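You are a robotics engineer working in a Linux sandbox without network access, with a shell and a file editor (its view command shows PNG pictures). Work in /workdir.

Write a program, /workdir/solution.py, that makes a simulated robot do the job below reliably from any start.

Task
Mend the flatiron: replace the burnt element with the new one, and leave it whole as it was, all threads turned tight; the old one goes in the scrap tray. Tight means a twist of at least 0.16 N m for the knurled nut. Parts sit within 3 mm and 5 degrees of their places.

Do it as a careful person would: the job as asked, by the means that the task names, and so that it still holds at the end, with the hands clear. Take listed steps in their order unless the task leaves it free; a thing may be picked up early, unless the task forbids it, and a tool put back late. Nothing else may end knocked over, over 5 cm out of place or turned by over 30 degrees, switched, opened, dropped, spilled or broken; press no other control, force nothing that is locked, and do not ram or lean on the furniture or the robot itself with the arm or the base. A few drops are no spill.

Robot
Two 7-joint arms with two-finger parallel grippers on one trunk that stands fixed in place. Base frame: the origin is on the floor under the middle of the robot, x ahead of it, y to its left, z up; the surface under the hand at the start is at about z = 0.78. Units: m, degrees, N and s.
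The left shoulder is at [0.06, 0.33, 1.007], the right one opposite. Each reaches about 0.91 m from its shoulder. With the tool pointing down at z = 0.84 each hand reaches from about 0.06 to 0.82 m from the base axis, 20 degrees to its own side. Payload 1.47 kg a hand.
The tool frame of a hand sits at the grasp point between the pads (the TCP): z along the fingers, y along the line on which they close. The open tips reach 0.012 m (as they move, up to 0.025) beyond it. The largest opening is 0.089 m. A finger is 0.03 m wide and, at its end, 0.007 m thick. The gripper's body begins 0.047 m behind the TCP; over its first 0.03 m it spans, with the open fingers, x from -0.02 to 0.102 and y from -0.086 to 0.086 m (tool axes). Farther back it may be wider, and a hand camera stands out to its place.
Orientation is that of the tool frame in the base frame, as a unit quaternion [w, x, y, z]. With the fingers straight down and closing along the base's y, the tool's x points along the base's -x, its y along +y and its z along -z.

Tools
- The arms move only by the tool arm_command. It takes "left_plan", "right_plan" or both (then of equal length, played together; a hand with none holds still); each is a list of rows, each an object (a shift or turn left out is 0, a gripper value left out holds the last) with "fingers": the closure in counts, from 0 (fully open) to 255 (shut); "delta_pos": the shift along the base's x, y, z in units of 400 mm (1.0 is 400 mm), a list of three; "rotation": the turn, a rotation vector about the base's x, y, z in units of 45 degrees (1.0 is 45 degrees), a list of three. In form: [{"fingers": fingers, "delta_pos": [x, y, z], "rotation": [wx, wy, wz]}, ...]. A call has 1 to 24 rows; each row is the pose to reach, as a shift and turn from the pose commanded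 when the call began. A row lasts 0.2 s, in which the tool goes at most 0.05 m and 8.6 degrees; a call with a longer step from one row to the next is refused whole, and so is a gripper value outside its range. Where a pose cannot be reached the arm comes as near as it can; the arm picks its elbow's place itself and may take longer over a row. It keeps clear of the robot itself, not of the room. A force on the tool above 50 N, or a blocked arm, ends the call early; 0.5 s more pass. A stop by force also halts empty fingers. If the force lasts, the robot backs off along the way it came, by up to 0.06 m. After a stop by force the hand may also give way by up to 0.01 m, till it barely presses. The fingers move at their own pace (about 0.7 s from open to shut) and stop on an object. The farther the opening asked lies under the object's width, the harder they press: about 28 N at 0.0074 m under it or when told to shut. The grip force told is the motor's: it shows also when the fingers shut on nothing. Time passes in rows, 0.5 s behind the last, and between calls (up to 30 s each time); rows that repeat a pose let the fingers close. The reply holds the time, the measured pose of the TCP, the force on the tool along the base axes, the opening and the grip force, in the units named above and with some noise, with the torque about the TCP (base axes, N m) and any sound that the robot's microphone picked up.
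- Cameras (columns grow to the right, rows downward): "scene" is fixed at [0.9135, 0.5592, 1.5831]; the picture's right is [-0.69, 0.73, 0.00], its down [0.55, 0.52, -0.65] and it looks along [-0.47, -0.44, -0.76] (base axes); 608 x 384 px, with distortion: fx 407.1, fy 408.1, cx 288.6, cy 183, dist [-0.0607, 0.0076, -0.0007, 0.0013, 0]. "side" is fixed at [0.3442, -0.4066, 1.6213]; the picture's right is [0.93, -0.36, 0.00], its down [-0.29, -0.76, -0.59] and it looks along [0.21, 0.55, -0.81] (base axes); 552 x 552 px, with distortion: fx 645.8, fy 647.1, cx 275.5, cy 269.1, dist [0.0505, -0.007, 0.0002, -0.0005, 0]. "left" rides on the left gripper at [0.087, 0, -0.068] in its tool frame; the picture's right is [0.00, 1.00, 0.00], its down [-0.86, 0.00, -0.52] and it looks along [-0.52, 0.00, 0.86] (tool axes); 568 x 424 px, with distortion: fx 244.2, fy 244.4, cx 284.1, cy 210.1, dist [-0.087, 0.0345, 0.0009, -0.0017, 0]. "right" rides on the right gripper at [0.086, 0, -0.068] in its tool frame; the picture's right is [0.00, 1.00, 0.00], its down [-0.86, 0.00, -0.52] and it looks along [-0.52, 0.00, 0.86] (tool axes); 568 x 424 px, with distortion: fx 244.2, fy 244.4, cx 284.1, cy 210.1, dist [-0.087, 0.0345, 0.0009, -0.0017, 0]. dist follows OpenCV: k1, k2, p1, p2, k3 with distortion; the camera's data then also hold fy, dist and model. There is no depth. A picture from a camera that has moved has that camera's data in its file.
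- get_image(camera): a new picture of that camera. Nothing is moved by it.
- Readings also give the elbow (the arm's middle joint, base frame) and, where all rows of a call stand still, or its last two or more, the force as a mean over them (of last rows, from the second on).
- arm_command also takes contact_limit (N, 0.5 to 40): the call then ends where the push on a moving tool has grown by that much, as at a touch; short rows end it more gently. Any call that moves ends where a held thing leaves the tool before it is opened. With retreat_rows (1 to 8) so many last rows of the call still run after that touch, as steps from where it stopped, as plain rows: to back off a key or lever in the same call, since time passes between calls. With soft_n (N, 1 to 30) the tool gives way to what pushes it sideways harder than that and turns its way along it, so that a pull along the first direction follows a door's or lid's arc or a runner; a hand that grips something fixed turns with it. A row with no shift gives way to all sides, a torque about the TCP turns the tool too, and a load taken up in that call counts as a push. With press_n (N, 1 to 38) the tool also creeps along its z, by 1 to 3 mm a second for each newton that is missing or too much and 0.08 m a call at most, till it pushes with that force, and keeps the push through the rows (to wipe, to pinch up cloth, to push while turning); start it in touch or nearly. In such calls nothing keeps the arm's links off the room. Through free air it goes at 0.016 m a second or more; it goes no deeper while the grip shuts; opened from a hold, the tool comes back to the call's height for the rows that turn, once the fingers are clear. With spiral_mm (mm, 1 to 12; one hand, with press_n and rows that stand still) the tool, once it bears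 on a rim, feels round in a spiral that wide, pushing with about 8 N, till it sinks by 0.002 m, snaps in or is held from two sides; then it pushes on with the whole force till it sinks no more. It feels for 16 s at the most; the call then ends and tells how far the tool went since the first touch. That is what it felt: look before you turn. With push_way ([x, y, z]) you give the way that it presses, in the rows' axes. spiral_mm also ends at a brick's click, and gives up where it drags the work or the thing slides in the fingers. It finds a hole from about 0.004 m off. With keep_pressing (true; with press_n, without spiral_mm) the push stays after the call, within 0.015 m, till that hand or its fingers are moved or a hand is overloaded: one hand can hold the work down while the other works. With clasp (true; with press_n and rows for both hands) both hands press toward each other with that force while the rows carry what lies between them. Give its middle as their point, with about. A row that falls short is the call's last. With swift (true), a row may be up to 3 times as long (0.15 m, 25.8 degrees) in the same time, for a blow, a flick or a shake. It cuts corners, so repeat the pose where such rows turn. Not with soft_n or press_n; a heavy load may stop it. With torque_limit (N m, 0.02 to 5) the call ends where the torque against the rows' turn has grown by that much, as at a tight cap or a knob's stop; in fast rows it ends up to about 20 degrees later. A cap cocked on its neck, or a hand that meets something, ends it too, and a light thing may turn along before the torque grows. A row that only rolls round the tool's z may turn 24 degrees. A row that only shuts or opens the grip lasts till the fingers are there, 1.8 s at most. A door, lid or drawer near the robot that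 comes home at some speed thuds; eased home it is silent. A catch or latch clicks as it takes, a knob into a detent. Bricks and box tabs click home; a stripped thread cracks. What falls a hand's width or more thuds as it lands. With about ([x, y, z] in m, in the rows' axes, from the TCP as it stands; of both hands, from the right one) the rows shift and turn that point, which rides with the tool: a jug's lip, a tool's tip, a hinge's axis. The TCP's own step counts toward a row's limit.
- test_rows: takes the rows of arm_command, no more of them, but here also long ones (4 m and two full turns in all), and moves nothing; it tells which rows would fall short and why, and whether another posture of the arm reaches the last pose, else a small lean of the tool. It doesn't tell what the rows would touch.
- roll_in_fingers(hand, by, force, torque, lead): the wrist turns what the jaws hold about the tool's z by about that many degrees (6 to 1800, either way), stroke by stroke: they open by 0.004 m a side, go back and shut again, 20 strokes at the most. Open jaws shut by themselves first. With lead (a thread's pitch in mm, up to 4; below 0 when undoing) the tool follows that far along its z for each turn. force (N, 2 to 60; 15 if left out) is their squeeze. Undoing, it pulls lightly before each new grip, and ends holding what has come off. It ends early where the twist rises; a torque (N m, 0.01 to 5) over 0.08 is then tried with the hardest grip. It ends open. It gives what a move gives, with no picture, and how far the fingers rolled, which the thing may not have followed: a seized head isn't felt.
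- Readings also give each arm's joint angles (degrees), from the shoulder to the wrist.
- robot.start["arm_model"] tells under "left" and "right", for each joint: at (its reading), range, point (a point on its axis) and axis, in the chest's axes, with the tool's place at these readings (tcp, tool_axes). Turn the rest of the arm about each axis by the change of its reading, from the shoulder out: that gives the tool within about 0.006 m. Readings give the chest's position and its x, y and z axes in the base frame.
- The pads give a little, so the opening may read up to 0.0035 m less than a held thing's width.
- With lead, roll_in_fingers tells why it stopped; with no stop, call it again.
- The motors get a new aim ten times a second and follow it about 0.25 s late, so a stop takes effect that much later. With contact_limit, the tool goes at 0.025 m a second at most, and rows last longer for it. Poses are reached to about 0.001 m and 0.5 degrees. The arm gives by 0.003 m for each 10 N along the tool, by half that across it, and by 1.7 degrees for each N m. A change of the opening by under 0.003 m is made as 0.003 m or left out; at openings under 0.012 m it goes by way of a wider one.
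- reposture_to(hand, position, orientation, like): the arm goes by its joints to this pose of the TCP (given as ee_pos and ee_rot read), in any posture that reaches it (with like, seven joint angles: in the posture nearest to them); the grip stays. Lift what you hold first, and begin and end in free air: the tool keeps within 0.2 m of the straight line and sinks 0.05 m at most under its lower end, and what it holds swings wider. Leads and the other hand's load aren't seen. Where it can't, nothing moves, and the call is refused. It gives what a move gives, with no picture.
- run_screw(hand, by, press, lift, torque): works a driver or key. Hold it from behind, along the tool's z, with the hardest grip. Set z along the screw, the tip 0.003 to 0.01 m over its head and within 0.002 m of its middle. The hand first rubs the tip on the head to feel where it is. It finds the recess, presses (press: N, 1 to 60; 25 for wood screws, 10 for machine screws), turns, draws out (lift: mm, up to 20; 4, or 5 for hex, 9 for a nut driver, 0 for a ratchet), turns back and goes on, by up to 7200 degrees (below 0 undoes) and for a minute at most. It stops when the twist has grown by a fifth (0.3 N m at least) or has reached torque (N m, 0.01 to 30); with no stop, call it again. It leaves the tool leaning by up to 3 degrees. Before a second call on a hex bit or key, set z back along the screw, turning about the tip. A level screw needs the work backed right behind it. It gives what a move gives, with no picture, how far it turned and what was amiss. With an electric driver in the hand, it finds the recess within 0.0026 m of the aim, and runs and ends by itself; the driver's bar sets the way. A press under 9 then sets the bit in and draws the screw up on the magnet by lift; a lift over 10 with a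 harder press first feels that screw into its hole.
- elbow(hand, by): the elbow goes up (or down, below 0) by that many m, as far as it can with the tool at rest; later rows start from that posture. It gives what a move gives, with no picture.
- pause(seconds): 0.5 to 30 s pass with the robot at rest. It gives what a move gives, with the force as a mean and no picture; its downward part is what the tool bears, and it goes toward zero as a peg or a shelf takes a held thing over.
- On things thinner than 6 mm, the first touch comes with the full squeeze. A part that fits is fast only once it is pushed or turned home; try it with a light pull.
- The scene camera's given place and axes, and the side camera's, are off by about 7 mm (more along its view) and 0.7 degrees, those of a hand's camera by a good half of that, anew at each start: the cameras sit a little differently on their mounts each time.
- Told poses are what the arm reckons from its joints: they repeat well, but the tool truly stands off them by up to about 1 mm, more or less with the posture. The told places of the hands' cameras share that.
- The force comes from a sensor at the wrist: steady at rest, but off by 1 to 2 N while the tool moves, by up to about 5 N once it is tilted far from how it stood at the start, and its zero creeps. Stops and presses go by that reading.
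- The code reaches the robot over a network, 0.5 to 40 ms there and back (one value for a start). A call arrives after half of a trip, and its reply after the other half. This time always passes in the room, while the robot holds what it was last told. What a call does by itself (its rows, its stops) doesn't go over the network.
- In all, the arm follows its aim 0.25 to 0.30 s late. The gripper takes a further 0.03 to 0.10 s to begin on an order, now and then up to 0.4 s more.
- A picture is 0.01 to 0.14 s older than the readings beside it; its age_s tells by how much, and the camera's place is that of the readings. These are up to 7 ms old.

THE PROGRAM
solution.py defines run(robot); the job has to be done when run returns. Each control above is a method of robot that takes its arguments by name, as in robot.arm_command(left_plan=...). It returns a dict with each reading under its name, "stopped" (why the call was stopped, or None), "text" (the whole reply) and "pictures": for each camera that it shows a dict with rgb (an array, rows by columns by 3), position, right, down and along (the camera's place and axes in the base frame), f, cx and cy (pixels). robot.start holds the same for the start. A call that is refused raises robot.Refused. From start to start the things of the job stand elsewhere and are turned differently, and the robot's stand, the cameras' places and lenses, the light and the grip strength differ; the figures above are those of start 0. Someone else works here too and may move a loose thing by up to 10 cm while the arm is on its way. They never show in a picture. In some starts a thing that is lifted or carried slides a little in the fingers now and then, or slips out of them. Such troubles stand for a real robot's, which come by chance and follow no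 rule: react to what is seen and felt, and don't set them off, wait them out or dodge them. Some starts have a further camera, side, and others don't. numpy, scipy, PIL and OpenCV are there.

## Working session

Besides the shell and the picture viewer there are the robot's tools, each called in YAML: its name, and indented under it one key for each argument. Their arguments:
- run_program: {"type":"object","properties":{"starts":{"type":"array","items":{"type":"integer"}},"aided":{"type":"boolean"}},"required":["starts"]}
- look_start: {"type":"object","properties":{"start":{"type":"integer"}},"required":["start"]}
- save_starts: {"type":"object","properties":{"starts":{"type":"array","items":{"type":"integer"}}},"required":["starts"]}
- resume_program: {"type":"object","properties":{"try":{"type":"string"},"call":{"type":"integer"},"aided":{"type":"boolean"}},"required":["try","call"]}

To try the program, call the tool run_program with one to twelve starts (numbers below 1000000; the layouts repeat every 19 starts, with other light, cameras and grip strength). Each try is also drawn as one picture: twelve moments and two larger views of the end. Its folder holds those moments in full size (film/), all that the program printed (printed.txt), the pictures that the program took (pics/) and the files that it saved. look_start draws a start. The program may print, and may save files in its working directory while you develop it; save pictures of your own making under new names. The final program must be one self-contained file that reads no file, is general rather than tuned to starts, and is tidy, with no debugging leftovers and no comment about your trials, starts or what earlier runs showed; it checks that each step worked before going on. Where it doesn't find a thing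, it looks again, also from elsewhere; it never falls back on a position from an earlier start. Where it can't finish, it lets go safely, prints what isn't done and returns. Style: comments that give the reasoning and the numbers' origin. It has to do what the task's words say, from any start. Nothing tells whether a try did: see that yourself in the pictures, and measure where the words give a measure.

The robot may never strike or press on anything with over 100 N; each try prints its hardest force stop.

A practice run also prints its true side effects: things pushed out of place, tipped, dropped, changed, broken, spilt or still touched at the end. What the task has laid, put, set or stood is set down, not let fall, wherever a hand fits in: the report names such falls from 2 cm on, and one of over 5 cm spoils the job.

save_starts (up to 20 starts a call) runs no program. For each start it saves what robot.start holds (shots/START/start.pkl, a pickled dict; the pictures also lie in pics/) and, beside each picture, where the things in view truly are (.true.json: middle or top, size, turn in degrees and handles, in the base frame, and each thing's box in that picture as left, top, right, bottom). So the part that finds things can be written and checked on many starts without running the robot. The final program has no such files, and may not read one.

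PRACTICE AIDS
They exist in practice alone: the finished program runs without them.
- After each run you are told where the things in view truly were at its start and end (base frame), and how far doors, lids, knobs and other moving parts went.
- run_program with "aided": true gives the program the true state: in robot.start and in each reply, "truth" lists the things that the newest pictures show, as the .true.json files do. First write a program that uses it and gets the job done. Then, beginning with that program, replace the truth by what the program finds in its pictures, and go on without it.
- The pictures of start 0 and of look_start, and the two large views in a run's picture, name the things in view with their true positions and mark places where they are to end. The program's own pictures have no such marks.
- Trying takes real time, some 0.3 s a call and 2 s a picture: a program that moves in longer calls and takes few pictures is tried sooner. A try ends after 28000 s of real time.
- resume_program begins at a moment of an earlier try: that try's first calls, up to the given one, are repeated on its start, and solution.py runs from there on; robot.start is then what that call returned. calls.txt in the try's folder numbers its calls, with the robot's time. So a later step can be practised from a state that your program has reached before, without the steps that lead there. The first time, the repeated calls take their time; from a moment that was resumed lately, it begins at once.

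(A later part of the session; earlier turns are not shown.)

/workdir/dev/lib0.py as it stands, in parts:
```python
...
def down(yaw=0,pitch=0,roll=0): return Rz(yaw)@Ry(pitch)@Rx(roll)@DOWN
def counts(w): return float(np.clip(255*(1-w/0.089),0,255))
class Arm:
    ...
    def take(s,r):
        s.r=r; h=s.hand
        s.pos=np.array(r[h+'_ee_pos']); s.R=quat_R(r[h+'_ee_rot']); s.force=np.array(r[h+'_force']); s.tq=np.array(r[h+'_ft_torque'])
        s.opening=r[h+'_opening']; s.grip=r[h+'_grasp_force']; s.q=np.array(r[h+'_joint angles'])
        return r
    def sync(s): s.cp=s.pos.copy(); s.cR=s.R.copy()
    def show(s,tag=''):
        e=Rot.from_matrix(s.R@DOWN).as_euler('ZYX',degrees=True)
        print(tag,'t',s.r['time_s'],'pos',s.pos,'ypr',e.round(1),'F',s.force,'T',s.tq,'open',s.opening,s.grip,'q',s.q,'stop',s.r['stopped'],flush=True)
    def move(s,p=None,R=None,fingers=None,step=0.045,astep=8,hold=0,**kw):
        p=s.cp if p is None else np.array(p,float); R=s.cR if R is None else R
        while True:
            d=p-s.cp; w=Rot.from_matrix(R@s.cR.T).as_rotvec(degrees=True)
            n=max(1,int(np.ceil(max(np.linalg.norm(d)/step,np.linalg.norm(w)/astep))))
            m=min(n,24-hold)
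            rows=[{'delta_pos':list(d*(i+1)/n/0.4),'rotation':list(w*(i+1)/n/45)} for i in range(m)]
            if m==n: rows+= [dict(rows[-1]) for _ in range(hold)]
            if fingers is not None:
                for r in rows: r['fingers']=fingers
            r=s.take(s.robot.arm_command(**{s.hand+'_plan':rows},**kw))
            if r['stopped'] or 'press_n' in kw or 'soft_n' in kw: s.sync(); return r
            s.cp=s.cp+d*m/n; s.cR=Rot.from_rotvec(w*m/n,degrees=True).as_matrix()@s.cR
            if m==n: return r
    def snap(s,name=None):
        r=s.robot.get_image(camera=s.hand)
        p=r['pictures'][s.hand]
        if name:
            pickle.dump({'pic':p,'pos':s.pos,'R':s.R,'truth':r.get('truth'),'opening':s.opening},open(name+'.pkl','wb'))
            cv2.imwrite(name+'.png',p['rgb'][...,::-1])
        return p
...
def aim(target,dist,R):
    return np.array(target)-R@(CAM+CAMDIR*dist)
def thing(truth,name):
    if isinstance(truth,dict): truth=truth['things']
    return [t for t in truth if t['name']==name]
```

View /workdir/v/a.png

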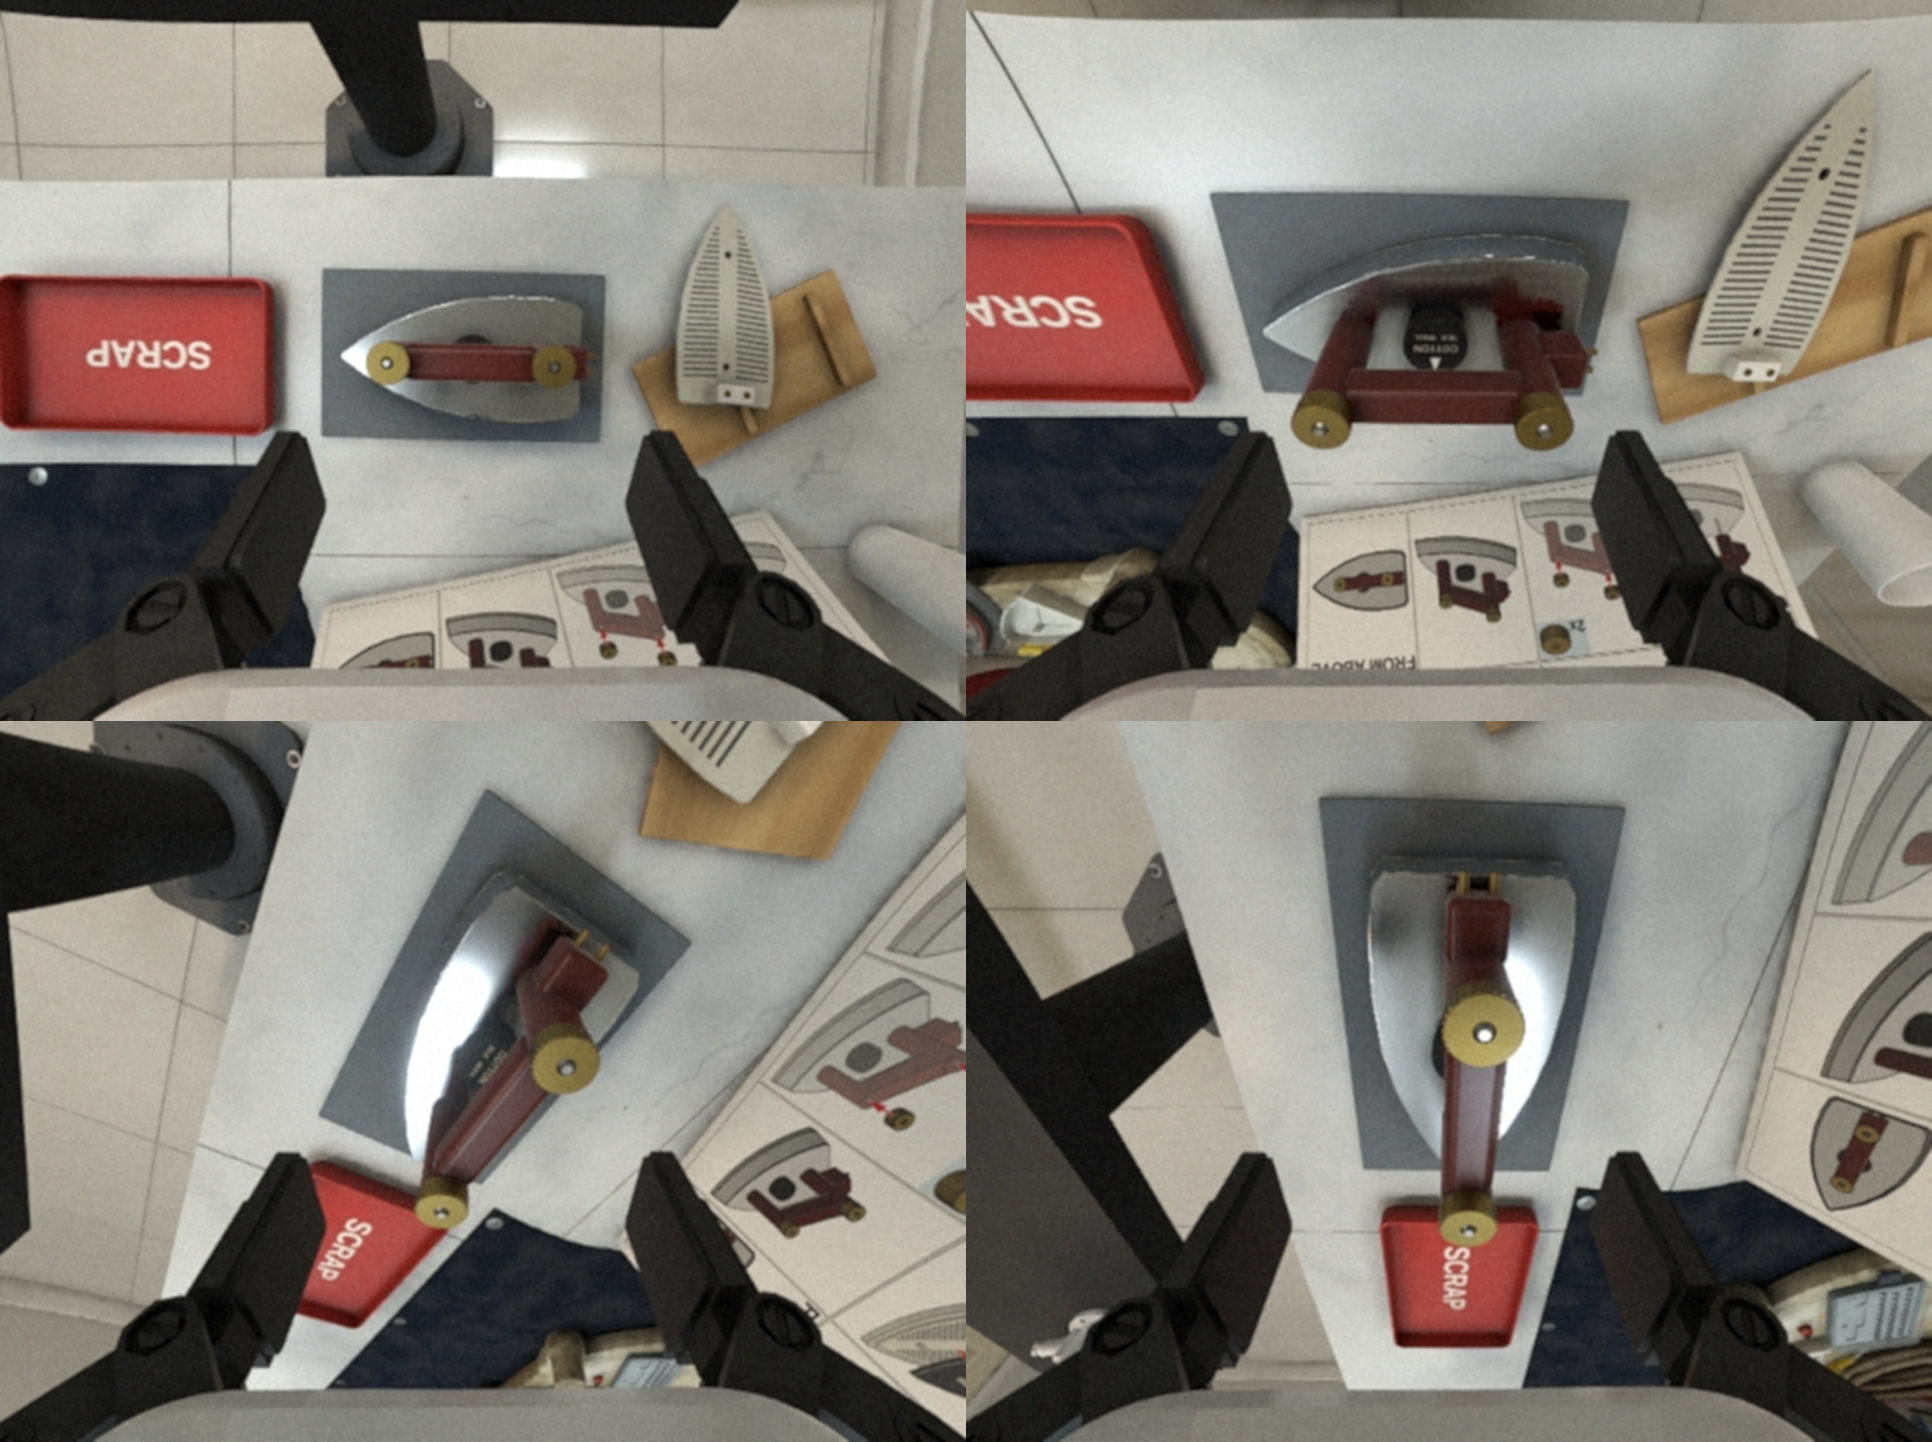

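View /workdir/v/b.png

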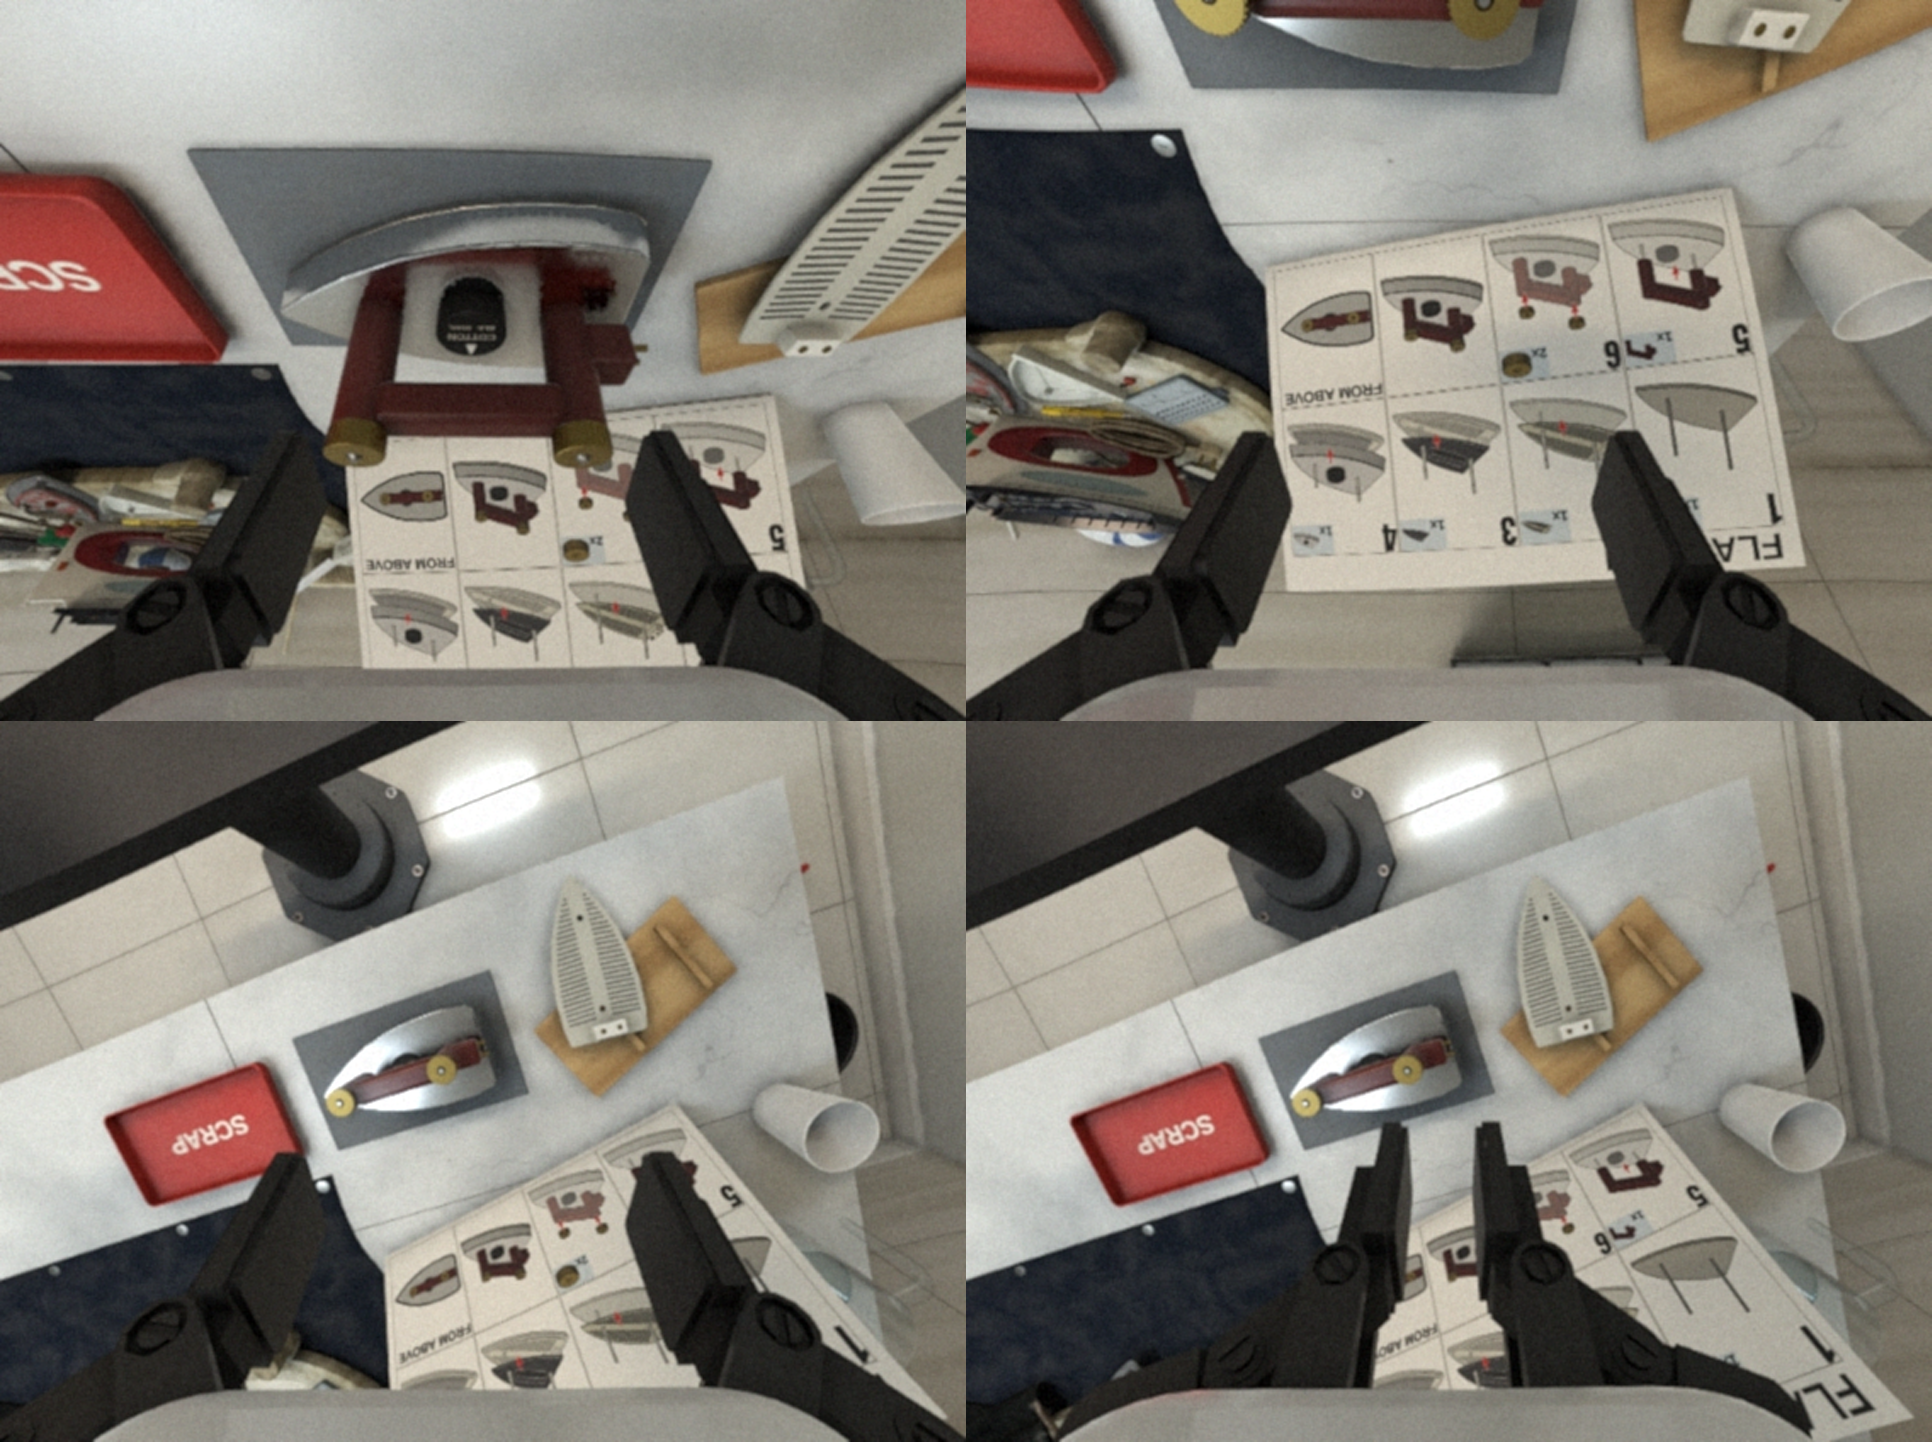

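View /workdir/v/c.png

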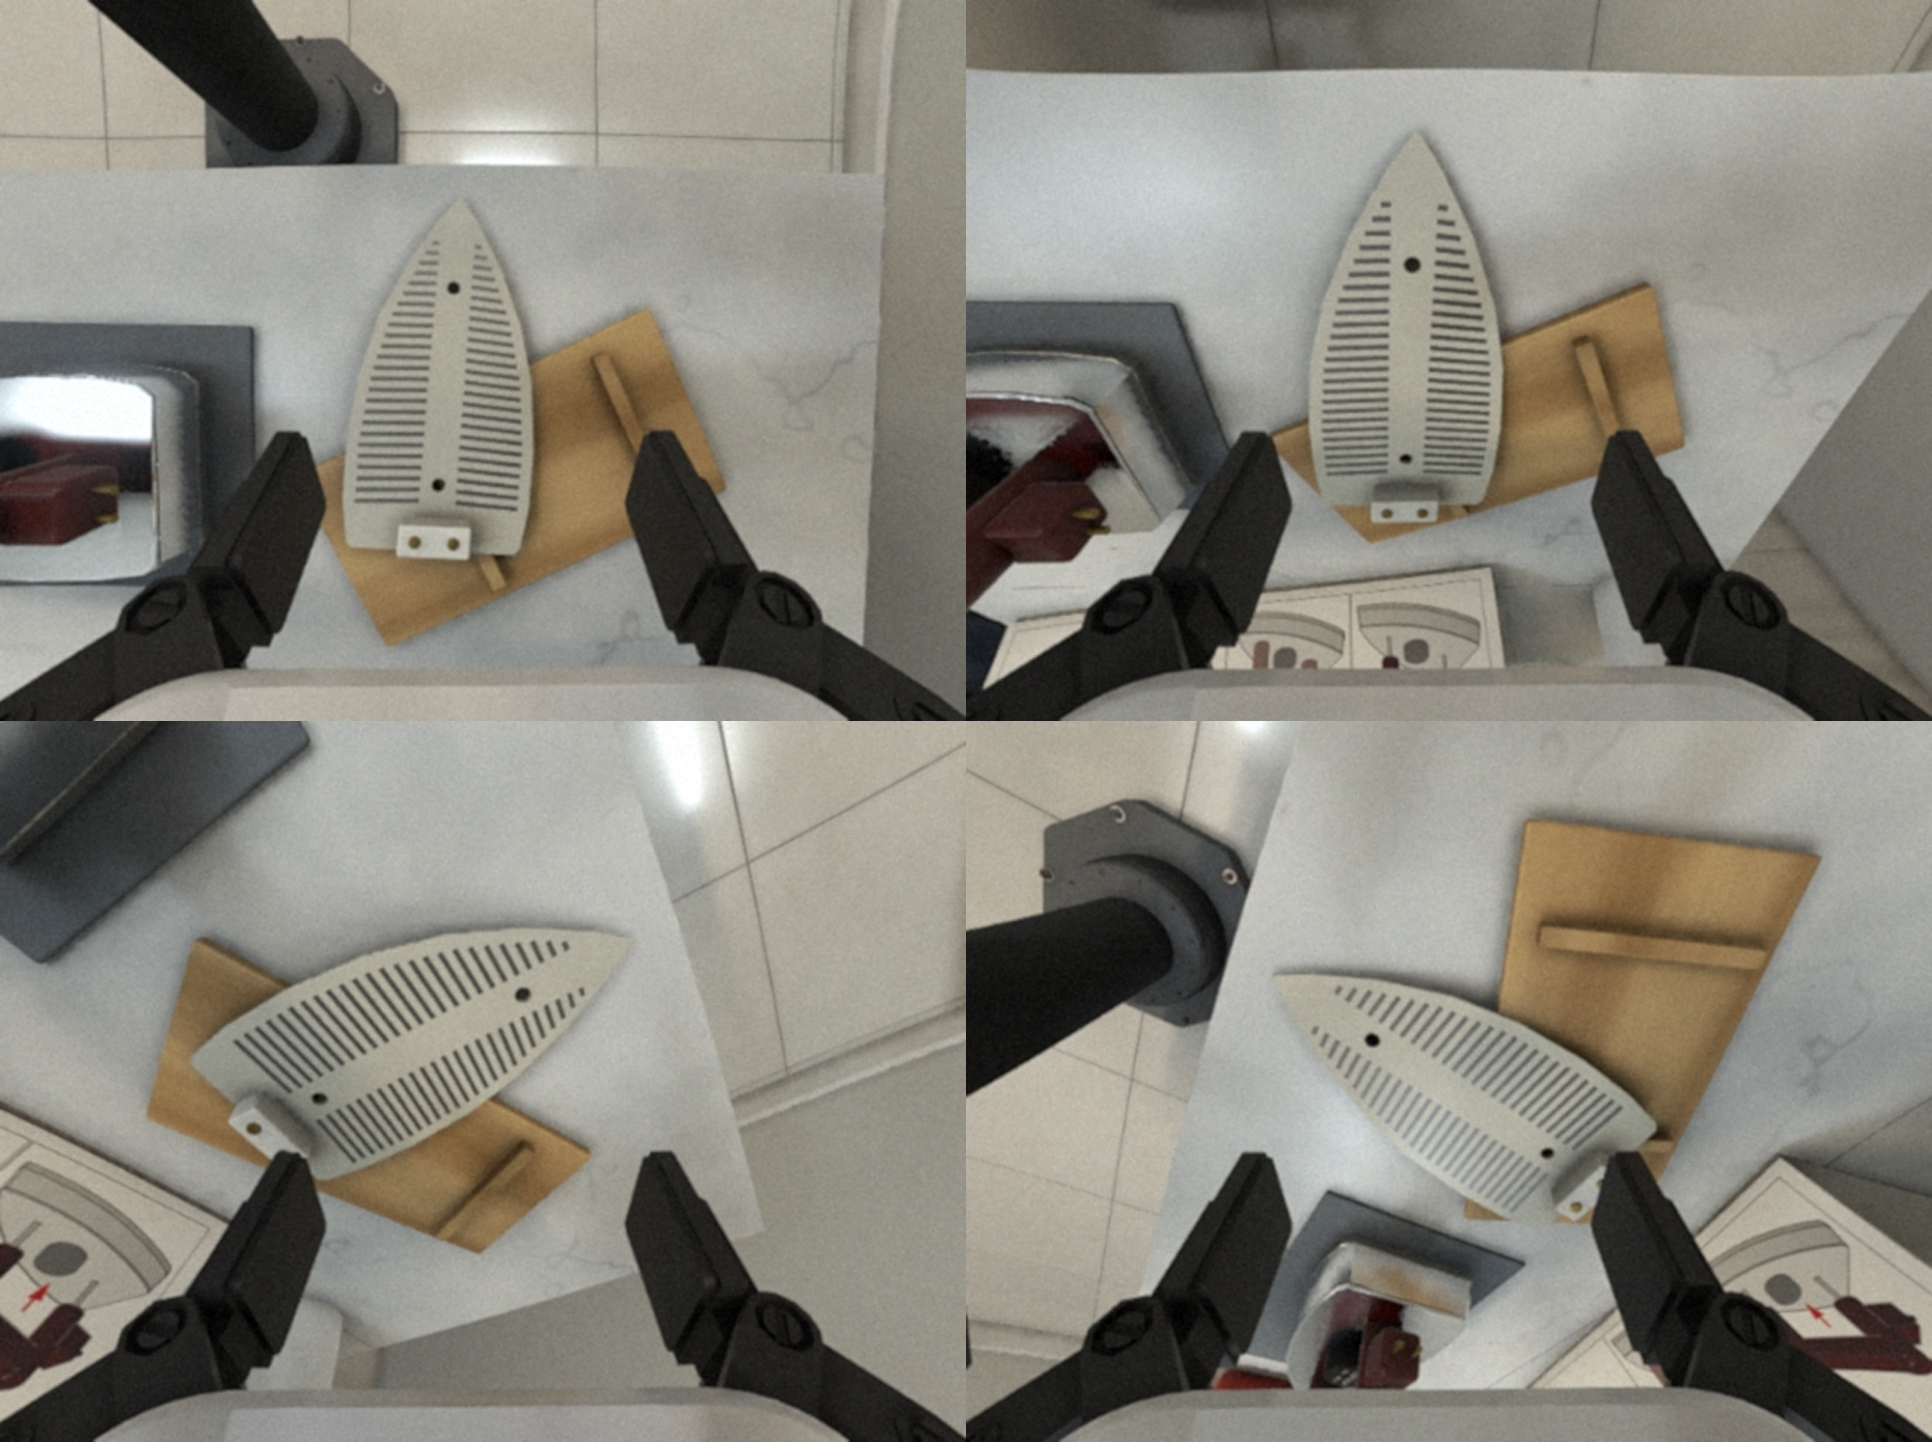

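```bash
cd /workdir; python3 - <<'E'
s=open('dev/lib0.py').read()
s=s.replace("""        while True:
            d=p-s.cp;""","""        if np.linalg.norm(s.cp-s.pos)>0.002 or np.linalg.norm(Rot.from_matrix(s.R@s.cR.T).as_rotvec(degrees=True))>1: s.sync()
        while True:
            d=p-s.cp;""")
s=s.replace("""    def snap(s""","""    def fine(s,p,R):
        s.move(p,R,hold=1); s.sync(); return s.move(p,R,hold=1)
    def grip_to(s,w):
        return s.move(fingers=counts(w) if w>0 else 255,hold=1)
    def extra(s,tag=''):
        print(tag,[l for l in s.r['text'].split('\\n') if not l.startswith(('left_','right_','chest','time_s')) or 'mean' in l and l.startswith(s.hand)],flush=True)
    def truth(s,*names):
        T=s.robot.get_image(camera='scene')['truth']+s.robot.get_image(camera=s.hand)['truth']
        out=[]
        for t in T:
            if t not in out and (not names or any(n in t['name'] for n in names)): out.append(t); print('   T',t)
        return out
    def snap(s""")
s=s.replace("def counts(w): return float(np.clip(255*(1-w/0.089),0,255))","def counts(w): return float(np.clip(252.5-w*2820,0,255))")
open('dev/lib0.py','w').write(s)
E
cat > dev/e2.py <<'E'
def run(robot):
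    T=robot.start['truth']
    L=Arm(robot,'left'); Rr=Arm(robot,'right')
    b=thing(T,'flatiron base')[0]; yaw=b['yaw']; iron=np.array(b['centre'])
    nuts=[np.array(t['centre']) for t in thing(T,'knurled nut')]
    Rr.move([0.3,-0.3,1.1])
    R=down(yaw)
    for k,n in enumerate(nuts):
        L.move([n[0],n[1],0.98],R,fingers=counts(0.045)); L.fine([n[0],n[1],0.9155],R); L.show('at nut'); L.snap('n%d_open'%k)
        L.grip_to(0); L.show('grip'); L.snap('n%d_grip'%k)
        for i in range(3):
            L.take(robot.roll_in_fingers(hand='left',by=-720,force=30,lead=-1.0)); L.sync(); L.show('roll'); L.extra(); L.truth('nut','base')
            if L.opening<0.027: break
        L.snap('n%d_off'%k)
        L.move(L.cp+[0,0,0.03],contact_limit=10); L.show('lift'); L.extra(); L.snap('n%d_up'%k); L.truth('nut')
        p=np.array([0.40,0.26-0.06*k,0.96])
        L.move(p); L.move([p[0],p[1],0.83]); L.move([p[0],p[1],0.80],contact_limit=4); L.show('down'); L.extra()
        L.grip_to(0.045); L.move(p); L.truth('nut')
    for i,(tg,d,R) in enumerate([(iron+[0,0,0.04],0.17,down(-90,25)),(iron+[0,0,0.04],0.17,down(0,0))]):
        p=aim(tg,d,R); L.move(p,R,fingers=0); L.snap('a%02d'%i)
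E
cat dev/lib0.py dev/e2.py > solution.py
```

```text
(no output)
```

run_program:
  starts: [0]
  aided: true

```text
start 0: the program ran to its end; ended at 399 s after 59 calls; force stops 0; side effects: none; picture: runs/003_start0/film.png
truly, at the start (base frame, m): flatiron base middle [0.539, 0.17, 0.843], turned -91.0 degrees; new element middle [0.489, 0.404, 0.8], turned 176.0 degrees; chrome hood middle [0.539, 0.17, 0.812], turned -91.0 degrees; red flatiron handle middle [0.54, 0.189, 0.853], turned -91.0 degrees; knurled nut middle [0.54, 0.23, 0.894], turned -91.0 degrees; knurled nut middle [0.538, 0.13, 0.894], turned -91.0 degrees; scrap top [0.537, -0.113, 0.784], turned -91.0 degrees; element rest middle [0.553, 0.438, 0.788], turned -65.0 degrees; scrap tray middle [0.537, -0.113, 0.791], turned -91.0 degrees; grey silicone mat middle [0.539, 0.17, 0.782], turned -91.0 degrees
truly, at the end (base frame, m): flatiron base middle [0.539, 0.17, 0.843], turned -91.0 degrees; new element middle [0.489, 0.404, 0.8], turned 176.0 degrees; chrome hood middle [0.539, 0.17, 0.812], turned -91.0 degrees; red flatiron handle middle [0.54, 0.189, 0.853], turned -91.0 degrees; knurled nut middle [0.54, 0.229, 0.9], turned -91.0 degrees; knurled nut middle [0.539, 0.129, 0.9], turned -92.0 degrees; scrap top [0.537, -0.113, 0.784], turned -91.0 degrees; grey silicone mat middle [0.539, 0.17, 0.782], turned -91.0 degrees; flatiron leaflet middle [0.82, 0.267, 0.913], turned -78.0 degrees; element rest middle [0.553, 0.438, 0.788], turned -65.0 degrees; scrap tray middle [0.537, -0.113, 0.791], turned -91.0 degrees
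'centre': [0.539, 0.17, 0.843], 'size': [0.199, 0.108, 0.118], 'yaw': -91.0, 'tilt': 0, 'foot_top_z': [0.784, 0.902]}
   T {'name': 'knurled nut', 'centre': [0.54, 0.23, 0.9], 'size': [0.026, 0.025, 0.012], 'yaw': -91.0, 'tilt': 0, 'foot_top_z': [0.894, 0.906]}
   T {'name': 'knurled nut', 'centre': [0.538, 0.13, 0.898], 'size': [0.026, 0.025, 0.012], 'yaw': -92.0, 'tilt': 0, 'foot_top_z': [0.892, 0.904]}
roll t 384.5 pos [0.5384 0.1291 0.923 ] ypr [-92.1   0.9  -1.1] F [-0.3 -0.6  0.3] T [ 0.07 -0.05  0.  ] open 0.0381 0.0 q [ 21.7  12.7   1.3 108.3  -0.9  60.4 111.3] stop None
 ['left_mean force: [-0.21, -0.35, 0.1]', 'fingers rolled: -720.0', 'strokes: 5']
   T {'name': 'flatiron base', 'centre': [0.539, 0.17, 0.843], 'size': [0.199, 0.108, 0.118], 'yaw': -91.0, 'tilt': 0, 'foot_top_z': [0.784, 0.902]}
   T {'name': 'knurled nut', 'centre': [0.54, 0.229, 0.9], 'size': [0.026, 0.025, 0.012], 'yaw': -91.0, 'tilt': 0, 'foot_top_z': [0.894, 0.906]}
   T {'name': 'knurled nut', 'centre': [0.539, 0.129, 0.9], 'size': [0.026, 0.025, 0.012], 'yaw': -92.0, 'tilt': 0, 'foot_top_z': [0.894, 0.906]}
lift t 386.4 pos [0.5382 0.1295 0.9531] ypr [-92.1   0.9  -1.1] F [-0.4  0.1 -0.2] T [-0.02 -0.04  0.  ] open 0.0381 0.1 q [ 21.7  10.9   1.4 105.5  -0.8  64.9 111.3] stop None
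 ["left joints allow a turn about the tool's z of: [290.0, -60.0]"]
   T {'name': 'knurled nut', 'centre': [0.54, 0.229, 0.9], 'size': [0.026, 0.025, 0.012], 'yaw': -91.0, 'tilt': 0, 'foot_top_z': [0.894, 0.906]}
   T {'name': 'knurled nut', 'centre': [0.539, 0.129, 0.9], 'size': [0.026, 0.025, 0.012], 'yaw': -92.0, 'tilt': 0, 'foot_top_z': [0.894, 0.906]}
down t 391.2 pos [0.4002 0.2006 0.8042] ypr [-92.1   0.9  -1.1] F [-0.2 -0.1  0.9] T [ 0.01 -0.03  0.  ] open 0.0381 0.0 q [ 19.1  -1.3   1.9 149.1  -0.9  33.6 109.7] stop stopped in row 1 (left hand): the force on the tool changed by as much as was asked; the commanded pose now lies on the row's line, as far along as the tool got
 ["left joints allow a turn about the tool's z of: [280.0, -60.0]", "stopped in row 1 (left hand): the force on the tool changed by as much as was asked; the commanded pose now lies on the row's line, as far along as the tool got"]
   T {'name': 'knurled nut', 'centre': [0.54, 0.229, 0.9], 'size': [0.026, 0.025, 0.012], 'yaw': -91.0, 'tilt': 0, 'foot_top_z': [0.894, 0.906]}
   T {'name': 'knurled nut', 'centre': [0.539, 0.129, 0.9], 'size': [0.026, 0.025, 0.012], 'yaw': -92.0, 'tilt': 0, 'foot_top_z': [0.894, 0.906]}
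```

```bash
cd /workdir; R=$(ls -d runs/* | tail -1); echo $R; cut -c1-420 $R/printed.txt; wc -l $R/calls.txt
```

```text
runs/003_start0
at nut t 7.9 pos [0.5399 0.2302 0.9158] ypr [-90.9   0.2  -0. ] F [ 0.  -0.1 -0.4] T [ 0.02  0.   -0.01] open 0.045 0.1 q [-32.8  10.   46.6 117.2  -8.9  56.3 107.4] stop None
grip t 9.4 pos [0.5402 0.23   0.9148] ypr [-91.    0.2  -0. ] F [ 0.1 -0.2  0.1] T [ 0.04  0.   -0.01] open 0.0248 27.8 q [-32.8  10.1  46.5 117.2  -8.9  56.2 107.4] stop None
roll t 68.2 pos [0.5393 0.2301 0.9164] ypr [-91.5   0.3   0.6] F [ 0.1 -0.5  0.1] T [ 0.07  0.02 -0.01] open 0.0381 0.1 q [ -3.4   6.6  15.8 118.   -2.5  55.1 102.2] stop None
 ['left_mean force: [0.1, -0.27, 0.12]', 'fingers rolled: -720.0', 'strokes: 5']
   T {'name': 'flatiron base', 'centre': [0.539, 0.17, 0.843], 'size': [0.199, 0.108, 0.118], 'yaw': -91.0, 'tilt': 0, 'foot_top_z': [0.784, 0.902]}
   T {'name': 'knurled nut', 'centre': [0.54, 0.23, 0.896], 'size': [0.026, 0.025, 0.012], 'yaw': -92.0, 'tilt': 0, 'foot_top_z': [0.89, 0.902]}
   T {'name': 'knurled nut', 'centre': [0.538, 0.13, 0.894], 'size': [0.026, 0.025, 0.012], 'yaw': -91.0, 'tilt': 0, 'foot_top_z': [0.888, 0.9]}
roll t 128.2 pos [0.5388 0.2297 0.9185] ypr [-91.1   0.7   0.4] F [-0.3 -0.1  0.1] T [ 0.   -0.04  0.  ] open 0.0381 0.2 q [  6.2   6.5   6.2 117.6  -1.8  55.8 102.3] stop None
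 ['left_mean force: [-0.14, -0.31, 0.03]', 'fingers rolled: -720.0', 'strokes: 5']
   T {'name': 'flatiron base', 'centre': [0.538, 0.171, 0.843], 'size': [0.199, 0.108, 0.118], 'yaw': -91.0, 'tilt': 0, 'foot_top_z': [0.784, 0.902]}
   T {'name': 'knurled nut', 'centre': [0.54, 0.23, 0.898], 'size': [0.026, 0.025, 0.012], 'yaw': -91.0, 'tilt': 0, 'foot_top_z': [0.892, 0.904]}
   T {'name': 'knurled nut', 'centre': [0.538, 0.13, 0.894], 'size': [0.026, 0.025, 0.012], 'yaw': -91.0, 'tilt': 0, 'foot_top_z': [0.888, 0.9]}
roll t 189.1 pos [0.5394 0.2303 0.9203] ypr [-91.    1.1  -0.3] F [-0.2 -0.2 -0.1] T [ 0.02 -0.02  0.01] open 0.0381 0.1 q [  9.7   6.9   2.5 116.6  -1.6  57.1 102.2] stop None
 ['left_mean force: [0.04, -0.13, -0.11]', 'fingers rolled: -720.0', 'strokes: 5']
   T {'name': 'flatiron base', 'centre': [0.538, 0.171, 0.843], 'size': [0.199, 0.108, 0.118], 'yaw': -91.0, 'tilt': 0, 'foot_top_z': [0.784, 0.902]}
   T {'name': 'knurled nut', 'centre': [0.539, 0.231, 0.9], 'size': [0.026, 0.025, 0.012], 'yaw': -91.0, 'tilt': 0, 'foot_top_z': [0.894, 0.906]}
   T {'name': 'knurled nut', 'centre': [0.537, 0.131, 0.894], 'size': [0.026, 0.025, 0.012], 'yaw': -91.0, 'tilt': 0, 'foot_top_z': [0.888, 0.9]}
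lift t 191.0 pos [0.539  0.2305 0.9508] ypr [-91.    1.1  -0.3] F [-0.1 -0.3  0.1] T [ 0.03 -0.01  0.  ] open 0.0381 0.0 q [  9.7   4.9   2.6 113.7  -1.4  61.8 102. ] stop None
 ["left joints allow a turn about the tool's z of: [280.0, -70.0]"]
   T {'name': 'knurled nut', 'centre': [0.539, 0.231, 0.9], 'size': [0.026, 0.025, 0.012], 'yaw': -91.0, 'tilt': 0, 'foot_top_z': [0.894, 0.906]}
   T {'name': 'knurled nut', 'centre': [0.537, 0.131, 0.894], 'size': [0.026, 0.025, 0.012], 'yaw': -91.0, 'tilt': 0, 'foot_top_z': [0.888, 0.9]}
down t 195.7 pos [0.4    0.2602 0.8039] ypr [-90.8   1.1  -0.3] F [-0.3 -0.2  1.1] T [ 0.04 -0.03  0.01] open 0.0381 0.0 q [  8.2  -4.6   3.9 153.2  -1.3  31.9 102.3] stop stopped in row 1 (left hand): the force on the tool changed by as much as was asked; the commanded pose now lies on the row's line, as far along as the tool got
 ["left joints allow a turn about the tool's z of: [280.0, -70.0]", "stopped in row 1 (left hand): the force on the tool changed by as much as was asked; the commanded pose now lies on the row's line, as far along as the tool got"]
   T {'name': 'knurled nut', 'centre': [0.539, 0.231, 0.9], 'size': [0.026, 0.025, 0.012], 'yaw': -91.0, 'tilt': 0, 'foot_top_z': [0.894, 0.906]}
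   T {'name': 'knurled nut', 'centre': [0.537, 0.131, 0.894], 'size': [0.026, 0.025, 0.012], 'yaw': -91.0, 'tilt': 0, 'foot_top_z': [0.888, 0.9]}
at nut t 202.0 pos [0.5387 0.1306 0.9164] ypr [-91.2  -0.3   0. ] F [-0.2 -0.1  0. ] T [ 0.01 -0.02  0.  ] open 0.0453 0.1 q [ 12.2  12.1  11.  110.8  -2.4  57.2 113.1] stop None
grip t 203.4 pos [0.5376 0.13   0.9164] ypr [-91.1  -0.3  -0.2] F [-2.9 -0.1  1. ] T [0.02 0.08 0.06] open 0.0248 27.4 q [ 12.2  12.1  11.1 110.7  -2.3  57.4 113.2] stop None
roll t 263.4 pos [0.5373 0.1298 0.9185] ypr [-91.5   0.4   0.6] F [-0.1  0.1  0. ] T [-0.02  0.    0.  ] open 0.0381 0.1 q [ 18.7  11.5   4.5 111.1  -1.7  57.2 112.6] stop None
 ['left_mean force: [0.11, -0.02, -0.09]', 'fingers rolled: -720.0', 'strokes: 5']
   T {'name': 'flatiron base', 'centre': [0.539, 0.17, 0.843], 'size': [0.199, 0.108, 0.118], 'yaw': -91.0, 'tilt': 0, 'foot_top_z': [0.784, 0.902]}
   T {'name': 'knurled nut', 'centre': [0.54, 0.23, 0.9], 'size': [0.026, 0.025, 0.012], 'yaw': -91.0, 'tilt': 0, 'foot_top_z': [0.894, 0.906]}
   T {'name': 'knurled nut', 'centre': [0.538, 0.13, 0.896], 'size': [0.026, 0.025, 0.012], 'yaw': -92.0, 'tilt': 0, 'foot_top_z': [0.89, 0.902]}
roll t 324.3 pos [0.5378 0.1292 0.9209] ypr [-91.9   0.5  -0.2] F [ 0.1  0.1 -0.1] T [-0.02  0.01  0.01] open 0.0381 0.1 q [ 20.5  12.    2.7 109.8  -1.2  58.6 111.7] stop None
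 ['left_mean force: [0.05, -0.03, -0.08]', 'fingers rolled: -720.0', 'strokes: 5']
   T {'name': 'flatiron base', 'centre': [0.539, 0.17, 0.843], 'size': [0.199, 0.108, 0.118], 'yaw': -91.0, 'tilt': 0, 'foot_top_z': [0.784, 0.902]}
   T {'name': 'knurled nut', 'centre': [0.54, 0.23, 0.9], 'size': [0.026, 0.025, 0.012], 'yaw': -91.0, 'tilt': 0, 'foot_top_z': [0.894, 0.906]}
   T {'name': 'knurled nut', 'centre': [0.538, 0.13, 0.898], 'size': [0.026, 0.025, 0.012], 'yaw': -92.0, 'tilt': 0, 'foot_top_z': [0.892, 0.904]}
roll t 384.5 pos [0.5384 0.1291 0.923 ] ypr [-92.1   0.9  -1.1] F [-0.3 -0.6  0.3] T [ 0.07 -0.05  0.  ] open 0.0381 0.0 q [ 21.7  12.7   1.3 108.3  -0.9  60.4 111.3] stop None
 ['left_mean force: [-0.21, -0.35, 0.1]', 'fingers rolled: -720.0', 'strokes: 5']
   T {'name': 'flatiron base', 'centre': [0.539, 0.17, 0.843], 'size': [0.199, 0.108, 0.118], 'yaw': -91.0, 'tilt': 0, 'foot_top_z': [0.784, 0.902]}
   T {'name': 'knurled nut', 'centre': [0.54, 0.229, 0.9], 'size': [0.026, 0.025, 0.012], 'yaw': -91.0, 'tilt': 0, 'foot_top_z': [0.894, 0.906]}
   T {'name': 'knurled nut', 'centre': [0.539, 0.129, 0.9], 'size': [0.026, 0.025, 0.012], 'yaw': -92.0, 'tilt': 0, 'foot_top_z': [0.894, 0.906]}
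lift t 386.4 pos [0.5382 0.1295 0.9531] ypr [-92.1   0.9  -1.1] F [-0.4  0.1 -0.2] T [-0.02 -0.04  0.  ] open 0.0381 0.1 q [ 21.7  10.9   1.4 105.5  -0.8  64.9 111.3] stop None
 ["left joints allow a turn about the tool's z of: [290.0, -60.0]"]
   T {'name': 'knurled nut', 'centre': [0.54, 0.229, 0.9], 'size': [0.026, 0.025, 0.012], 'yaw': -91.0, 'tilt': 0, 'foot_top_z': [0.894, 0.906]}
   T {'name': 'knurled nut', 'centre': [0.539, 0.129, 0.9], 'size': [0.026, 0.025, 0.012], 'yaw': -92.0, 'tilt': 0, 'foot_top_z': [0.894, 0.906]}
down t 391.2 pos [0.4002 0.2006 0.8042] ypr [-92.1   0.9  -1.1] F [-0.2 -0.1  0.9] T [ 0.01 -0.03  0.  ] open 0.0381 0.0 q [ 19.1  -1.3   1.9 149.1  -0.9  33.6 109.7] stop stopped in row 1 (left hand): the force on the tool changed by as much as was asked; the commanded pose now lies on the row's line, as far along as the tool got
 ["left joints allow a turn about the tool's z of: [280.0, -60.0]", "stopped in row 1 (left hand): the force on the tool changed by as much as was asked; the commanded pose now lies on the row's line, as far along as the tool got"]
   T {'name': 'knurled nut', 'centre': [0.54, 0.229, 0.9], 'size': [0.026, 0.025, 0.012], 'yaw': -91.0, 'tilt': 0, 'foot_top_z': [0.894, 0.906]}
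   T {'name': 'knurled nut', 'centre': [0.539, 0.129, 0.9], 'size': [0.026, 0.025, 0.012], 'yaw': -92.0, 'tilt': 0, 'foot_top_z': [0.894, 0.906]}
59 runs/003_start0/calls.txt
```

```bash
cd /workdir; cat > dev/e3.py <<'E'
import time
def run(robot):
    L=Arm(robot,'left')
    yaw=-91; iron=np.array([0.539,0.17,0.843])
    nuts=[np.array([0.54,0.2295,0.9]),np.array([0.5385,0.1295,0.9])]
    R=down(yaw)
    for k,n in enumerate(nuts):
        L.move([n[0],n[1],0.98],R,fingers=counts(0.045)); L.fine([n[0],n[1],0.9215],R); L.show('at nut'); L.snap('n%d_open'%k)
        for i in range(4):
            t=time.time()
            L.take(robot.roll_in_fingers(hand='left',by=-720,force=15,lead=-1.0)); L.sync(); L.show('roll %.1f'%(time.time()-t)); L.extra(); L.truth('nut')
            if L.opening<0.027: break
        L.snap('n%d_off'%k)
        L.move(L.cp+[0,0,0.03],contact_limit=10); L.show('lift'); L.extra(); L.snap('n%d_up'%k); L.truth('nut')
        p=np.array([0.40,0.26-0.06*k,0.96])
        L.move(p); L.move([p[0],p[1],0.83]); L.move([p[0],p[1],0.80],contact_limit=3); L.show('down'); L.extra()
        L.grip_to(0.045); L.move(p); L.truth('nut')
    for i,(tg,d,R) in enumerate([(iron+[0,0,0.04],0.17,down(-90,25)),(iron+[0,0,0.04],0.17,down(0,0))]):
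        p=aim(tg,d,R); L.move(p,R,fingers=0); L.snap('a%02d'%i)
E
cat dev/lib0.py dev/e3.py > solution.py
```

```text
(no output)
```

resume_program:
  try: "runs/003_start0"
  call: 59
  aided: true

```text
start 0: the program ran to its end; ended at 727 s after 51 calls; force stops 0; side effects: none; picture: runs/004_start0/film.png
truly, at the start (base frame, m): flatiron base middle [0.539, 0.17, 0.843], turned -91.0 degrees; new element middle [0.489, 0.404, 0.8], turned 176.0 degrees; chrome hood middle [0.539, 0.17, 0.812], turned -91.0 degrees; red flatiron handle middle [0.54, 0.189, 0.853], turned -91.0 degrees; knurled nut middle [0.54, 0.23, 0.894], turned -91.0 degrees; knurled nut middle [0.538, 0.13, 0.894], turned -91.0 degrees; scrap top [0.537, -0.113, 0.784], turned -91.0 degrees; element rest middle [0.553, 0.438, 0.788], turned -65.0 degrees; scrap tray middle [0.537, -0.113, 0.791], turned -91.0 degrees; grey silicone mat middle [0.539, 0.17, 0.782], turned -91.0 degrees
truly, at the end (base frame, m): flatiron base middle [0.539, 0.17, 0.843], turned -90.0 degrees; new element middle [0.489, 0.404, 0.8], turned 176.0 degrees; chrome hood middle [0.539, 0.171, 0.812], turned -89.0 degrees; red flatiron handle middle [0.54, 0.19, 0.853], turned -90.0 degrees; knurled nut middle [0.539, 0.23, 0.9], turned -87.0 degrees; knurled nut middle [0.401, 0.2, 0.786], turned 129.0 degrees; scrap top [0.537, -0.113, 0.784], turned -91.0 degrees; grey silicone mat middle [0.539, 0.17, 0.782], turned -91.0 degrees; flatiron leaflet middle [0.82, 0.267, 0.913], turned -78.0 degrees; element rest middle [0.553, 0.438, 0.788], turned -65.0 degrees; scrap tray middle [0.537, -0.113, 0.791], turned -91.0 degrees
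z': [0.894, 0.906]}
   T {'name': 'knurled nut', 'centre': [0.539, 0.13, 0.9], 'size': [0.026, 0.025, 0.012], 'yaw': -91.0, 'tilt': 0, 'foot_top_z': [0.894, 0.906]}
at nut t 693.9 pos [0.5387 0.1304 0.922 ] ypr [-90.9   0.    0. ] F [-0.3 -0.3  1. ] T [ 0.04 -0.03 -0.04] open 0.045 0.1 q [ 18.   11.8   5.  110.1  -1.2  58.2 112.6] stop None
roll 34.1 t 710.9 pos [0.5389 0.13   0.927 ] ypr [-51.3  -0.    0.3] F [-0.1 -0.5 -0.4] T [ 0.08 -0.01 -0.05] open 0.0248 27.7 q [ 22.3  11.4   0.4 109.7  -0.4  58.9 151.7] stop it has come off its thread and is still held
 ['fingers rolled: -220.0', 'strokes: 2', 'stopped: it has come off its thread and is still held']
   T {'name': 'knurled nut', 'centre': [0.539, 0.23, 0.9], 'size': [0.026, 0.025, 0.012], 'yaw': -87.0, 'tilt': 0, 'foot_top_z': [0.894, 0.906]}
   T {'name': 'knurled nut', 'centre': [0.539, 0.13, 0.905], 'size': [0.026, 0.025, 0.012], 'yaw': 129.0, 'tilt': 1, 'foot_top_z': [0.899, 0.911]}
lift t 712.9 pos [0.5392 0.1298 0.9573] ypr [-51.3  -0.    0.3] F [-0.4 -0.3 -0.4] T [ 0.04 -0.06 -0.04] open 0.0248 28.2 q [ 22.3   9.7   0.4 106.7  -0.3  63.5 151.6] stop None
 ["left joints allow a turn about the tool's z of: [330.0, -20.0]"]
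   T {'name': 'knurled nut', 'centre': [0.539, 0.23, 0.9], 'size': [0.026, 0.025, 0.012], 'yaw': -87.0, 'tilt': 0, 'foot_top_z': [0.894, 0.906]}
   T {'name': 'knurled nut', 'centre': [0.539, 0.131, 0.935], 'size': [0.026, 0.025, 0.012], 'yaw': 129.0, 'tilt': 1, 'foot_top_z': [0.929, 0.942]}
   T {'name': 'knurled nut', 'centre': [0.539, 0.131, 0.935], 'size': [0.026, 0.025, 0.012], 'yaw': 129.0, 'tilt': 1, 'foot_top_z': [0.929, 0.941]}
down t 718.3 pos [0.4006 0.1998 0.8084] ypr [-51.3  -0.    0.3] F [ 0.1 -0.5  0.7] T [ 0.09 -0.02 -0.03] open 0.0248 28.1 q [ 19.6  -2.7   1.5 150.1  -0.3  32.4 150. ] stop stopped in row 1 (left hand): the force on the tool changed by as much as was asked; the commanded pose now lies on the row's line, as far along as the tool got
 ["left joints allow a turn about the tool's z of: [320.0, -20.0]", "stopped in row 1 (left hand): the force on the tool changed by as much as was asked; the commanded pose now lies on the row's line, as far along as the tool got"]
   T {'name': 'knurled nut', 'centre': [0.539, 0.23, 0.9], 'size': [0.026, 0.025, 0.012], 'yaw': -87.0, 'tilt': 0, 'foot_top_z': [0.894, 0.906]}
   T {'name': 'knurled nut', 'centre': [0.401, 0.2, 0.786], 'size': [0.026, 0.025, 0.012], 'yaw': 129.0, 'tilt': 0, 'foot_top_z': [0.78, 0.792]}
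```

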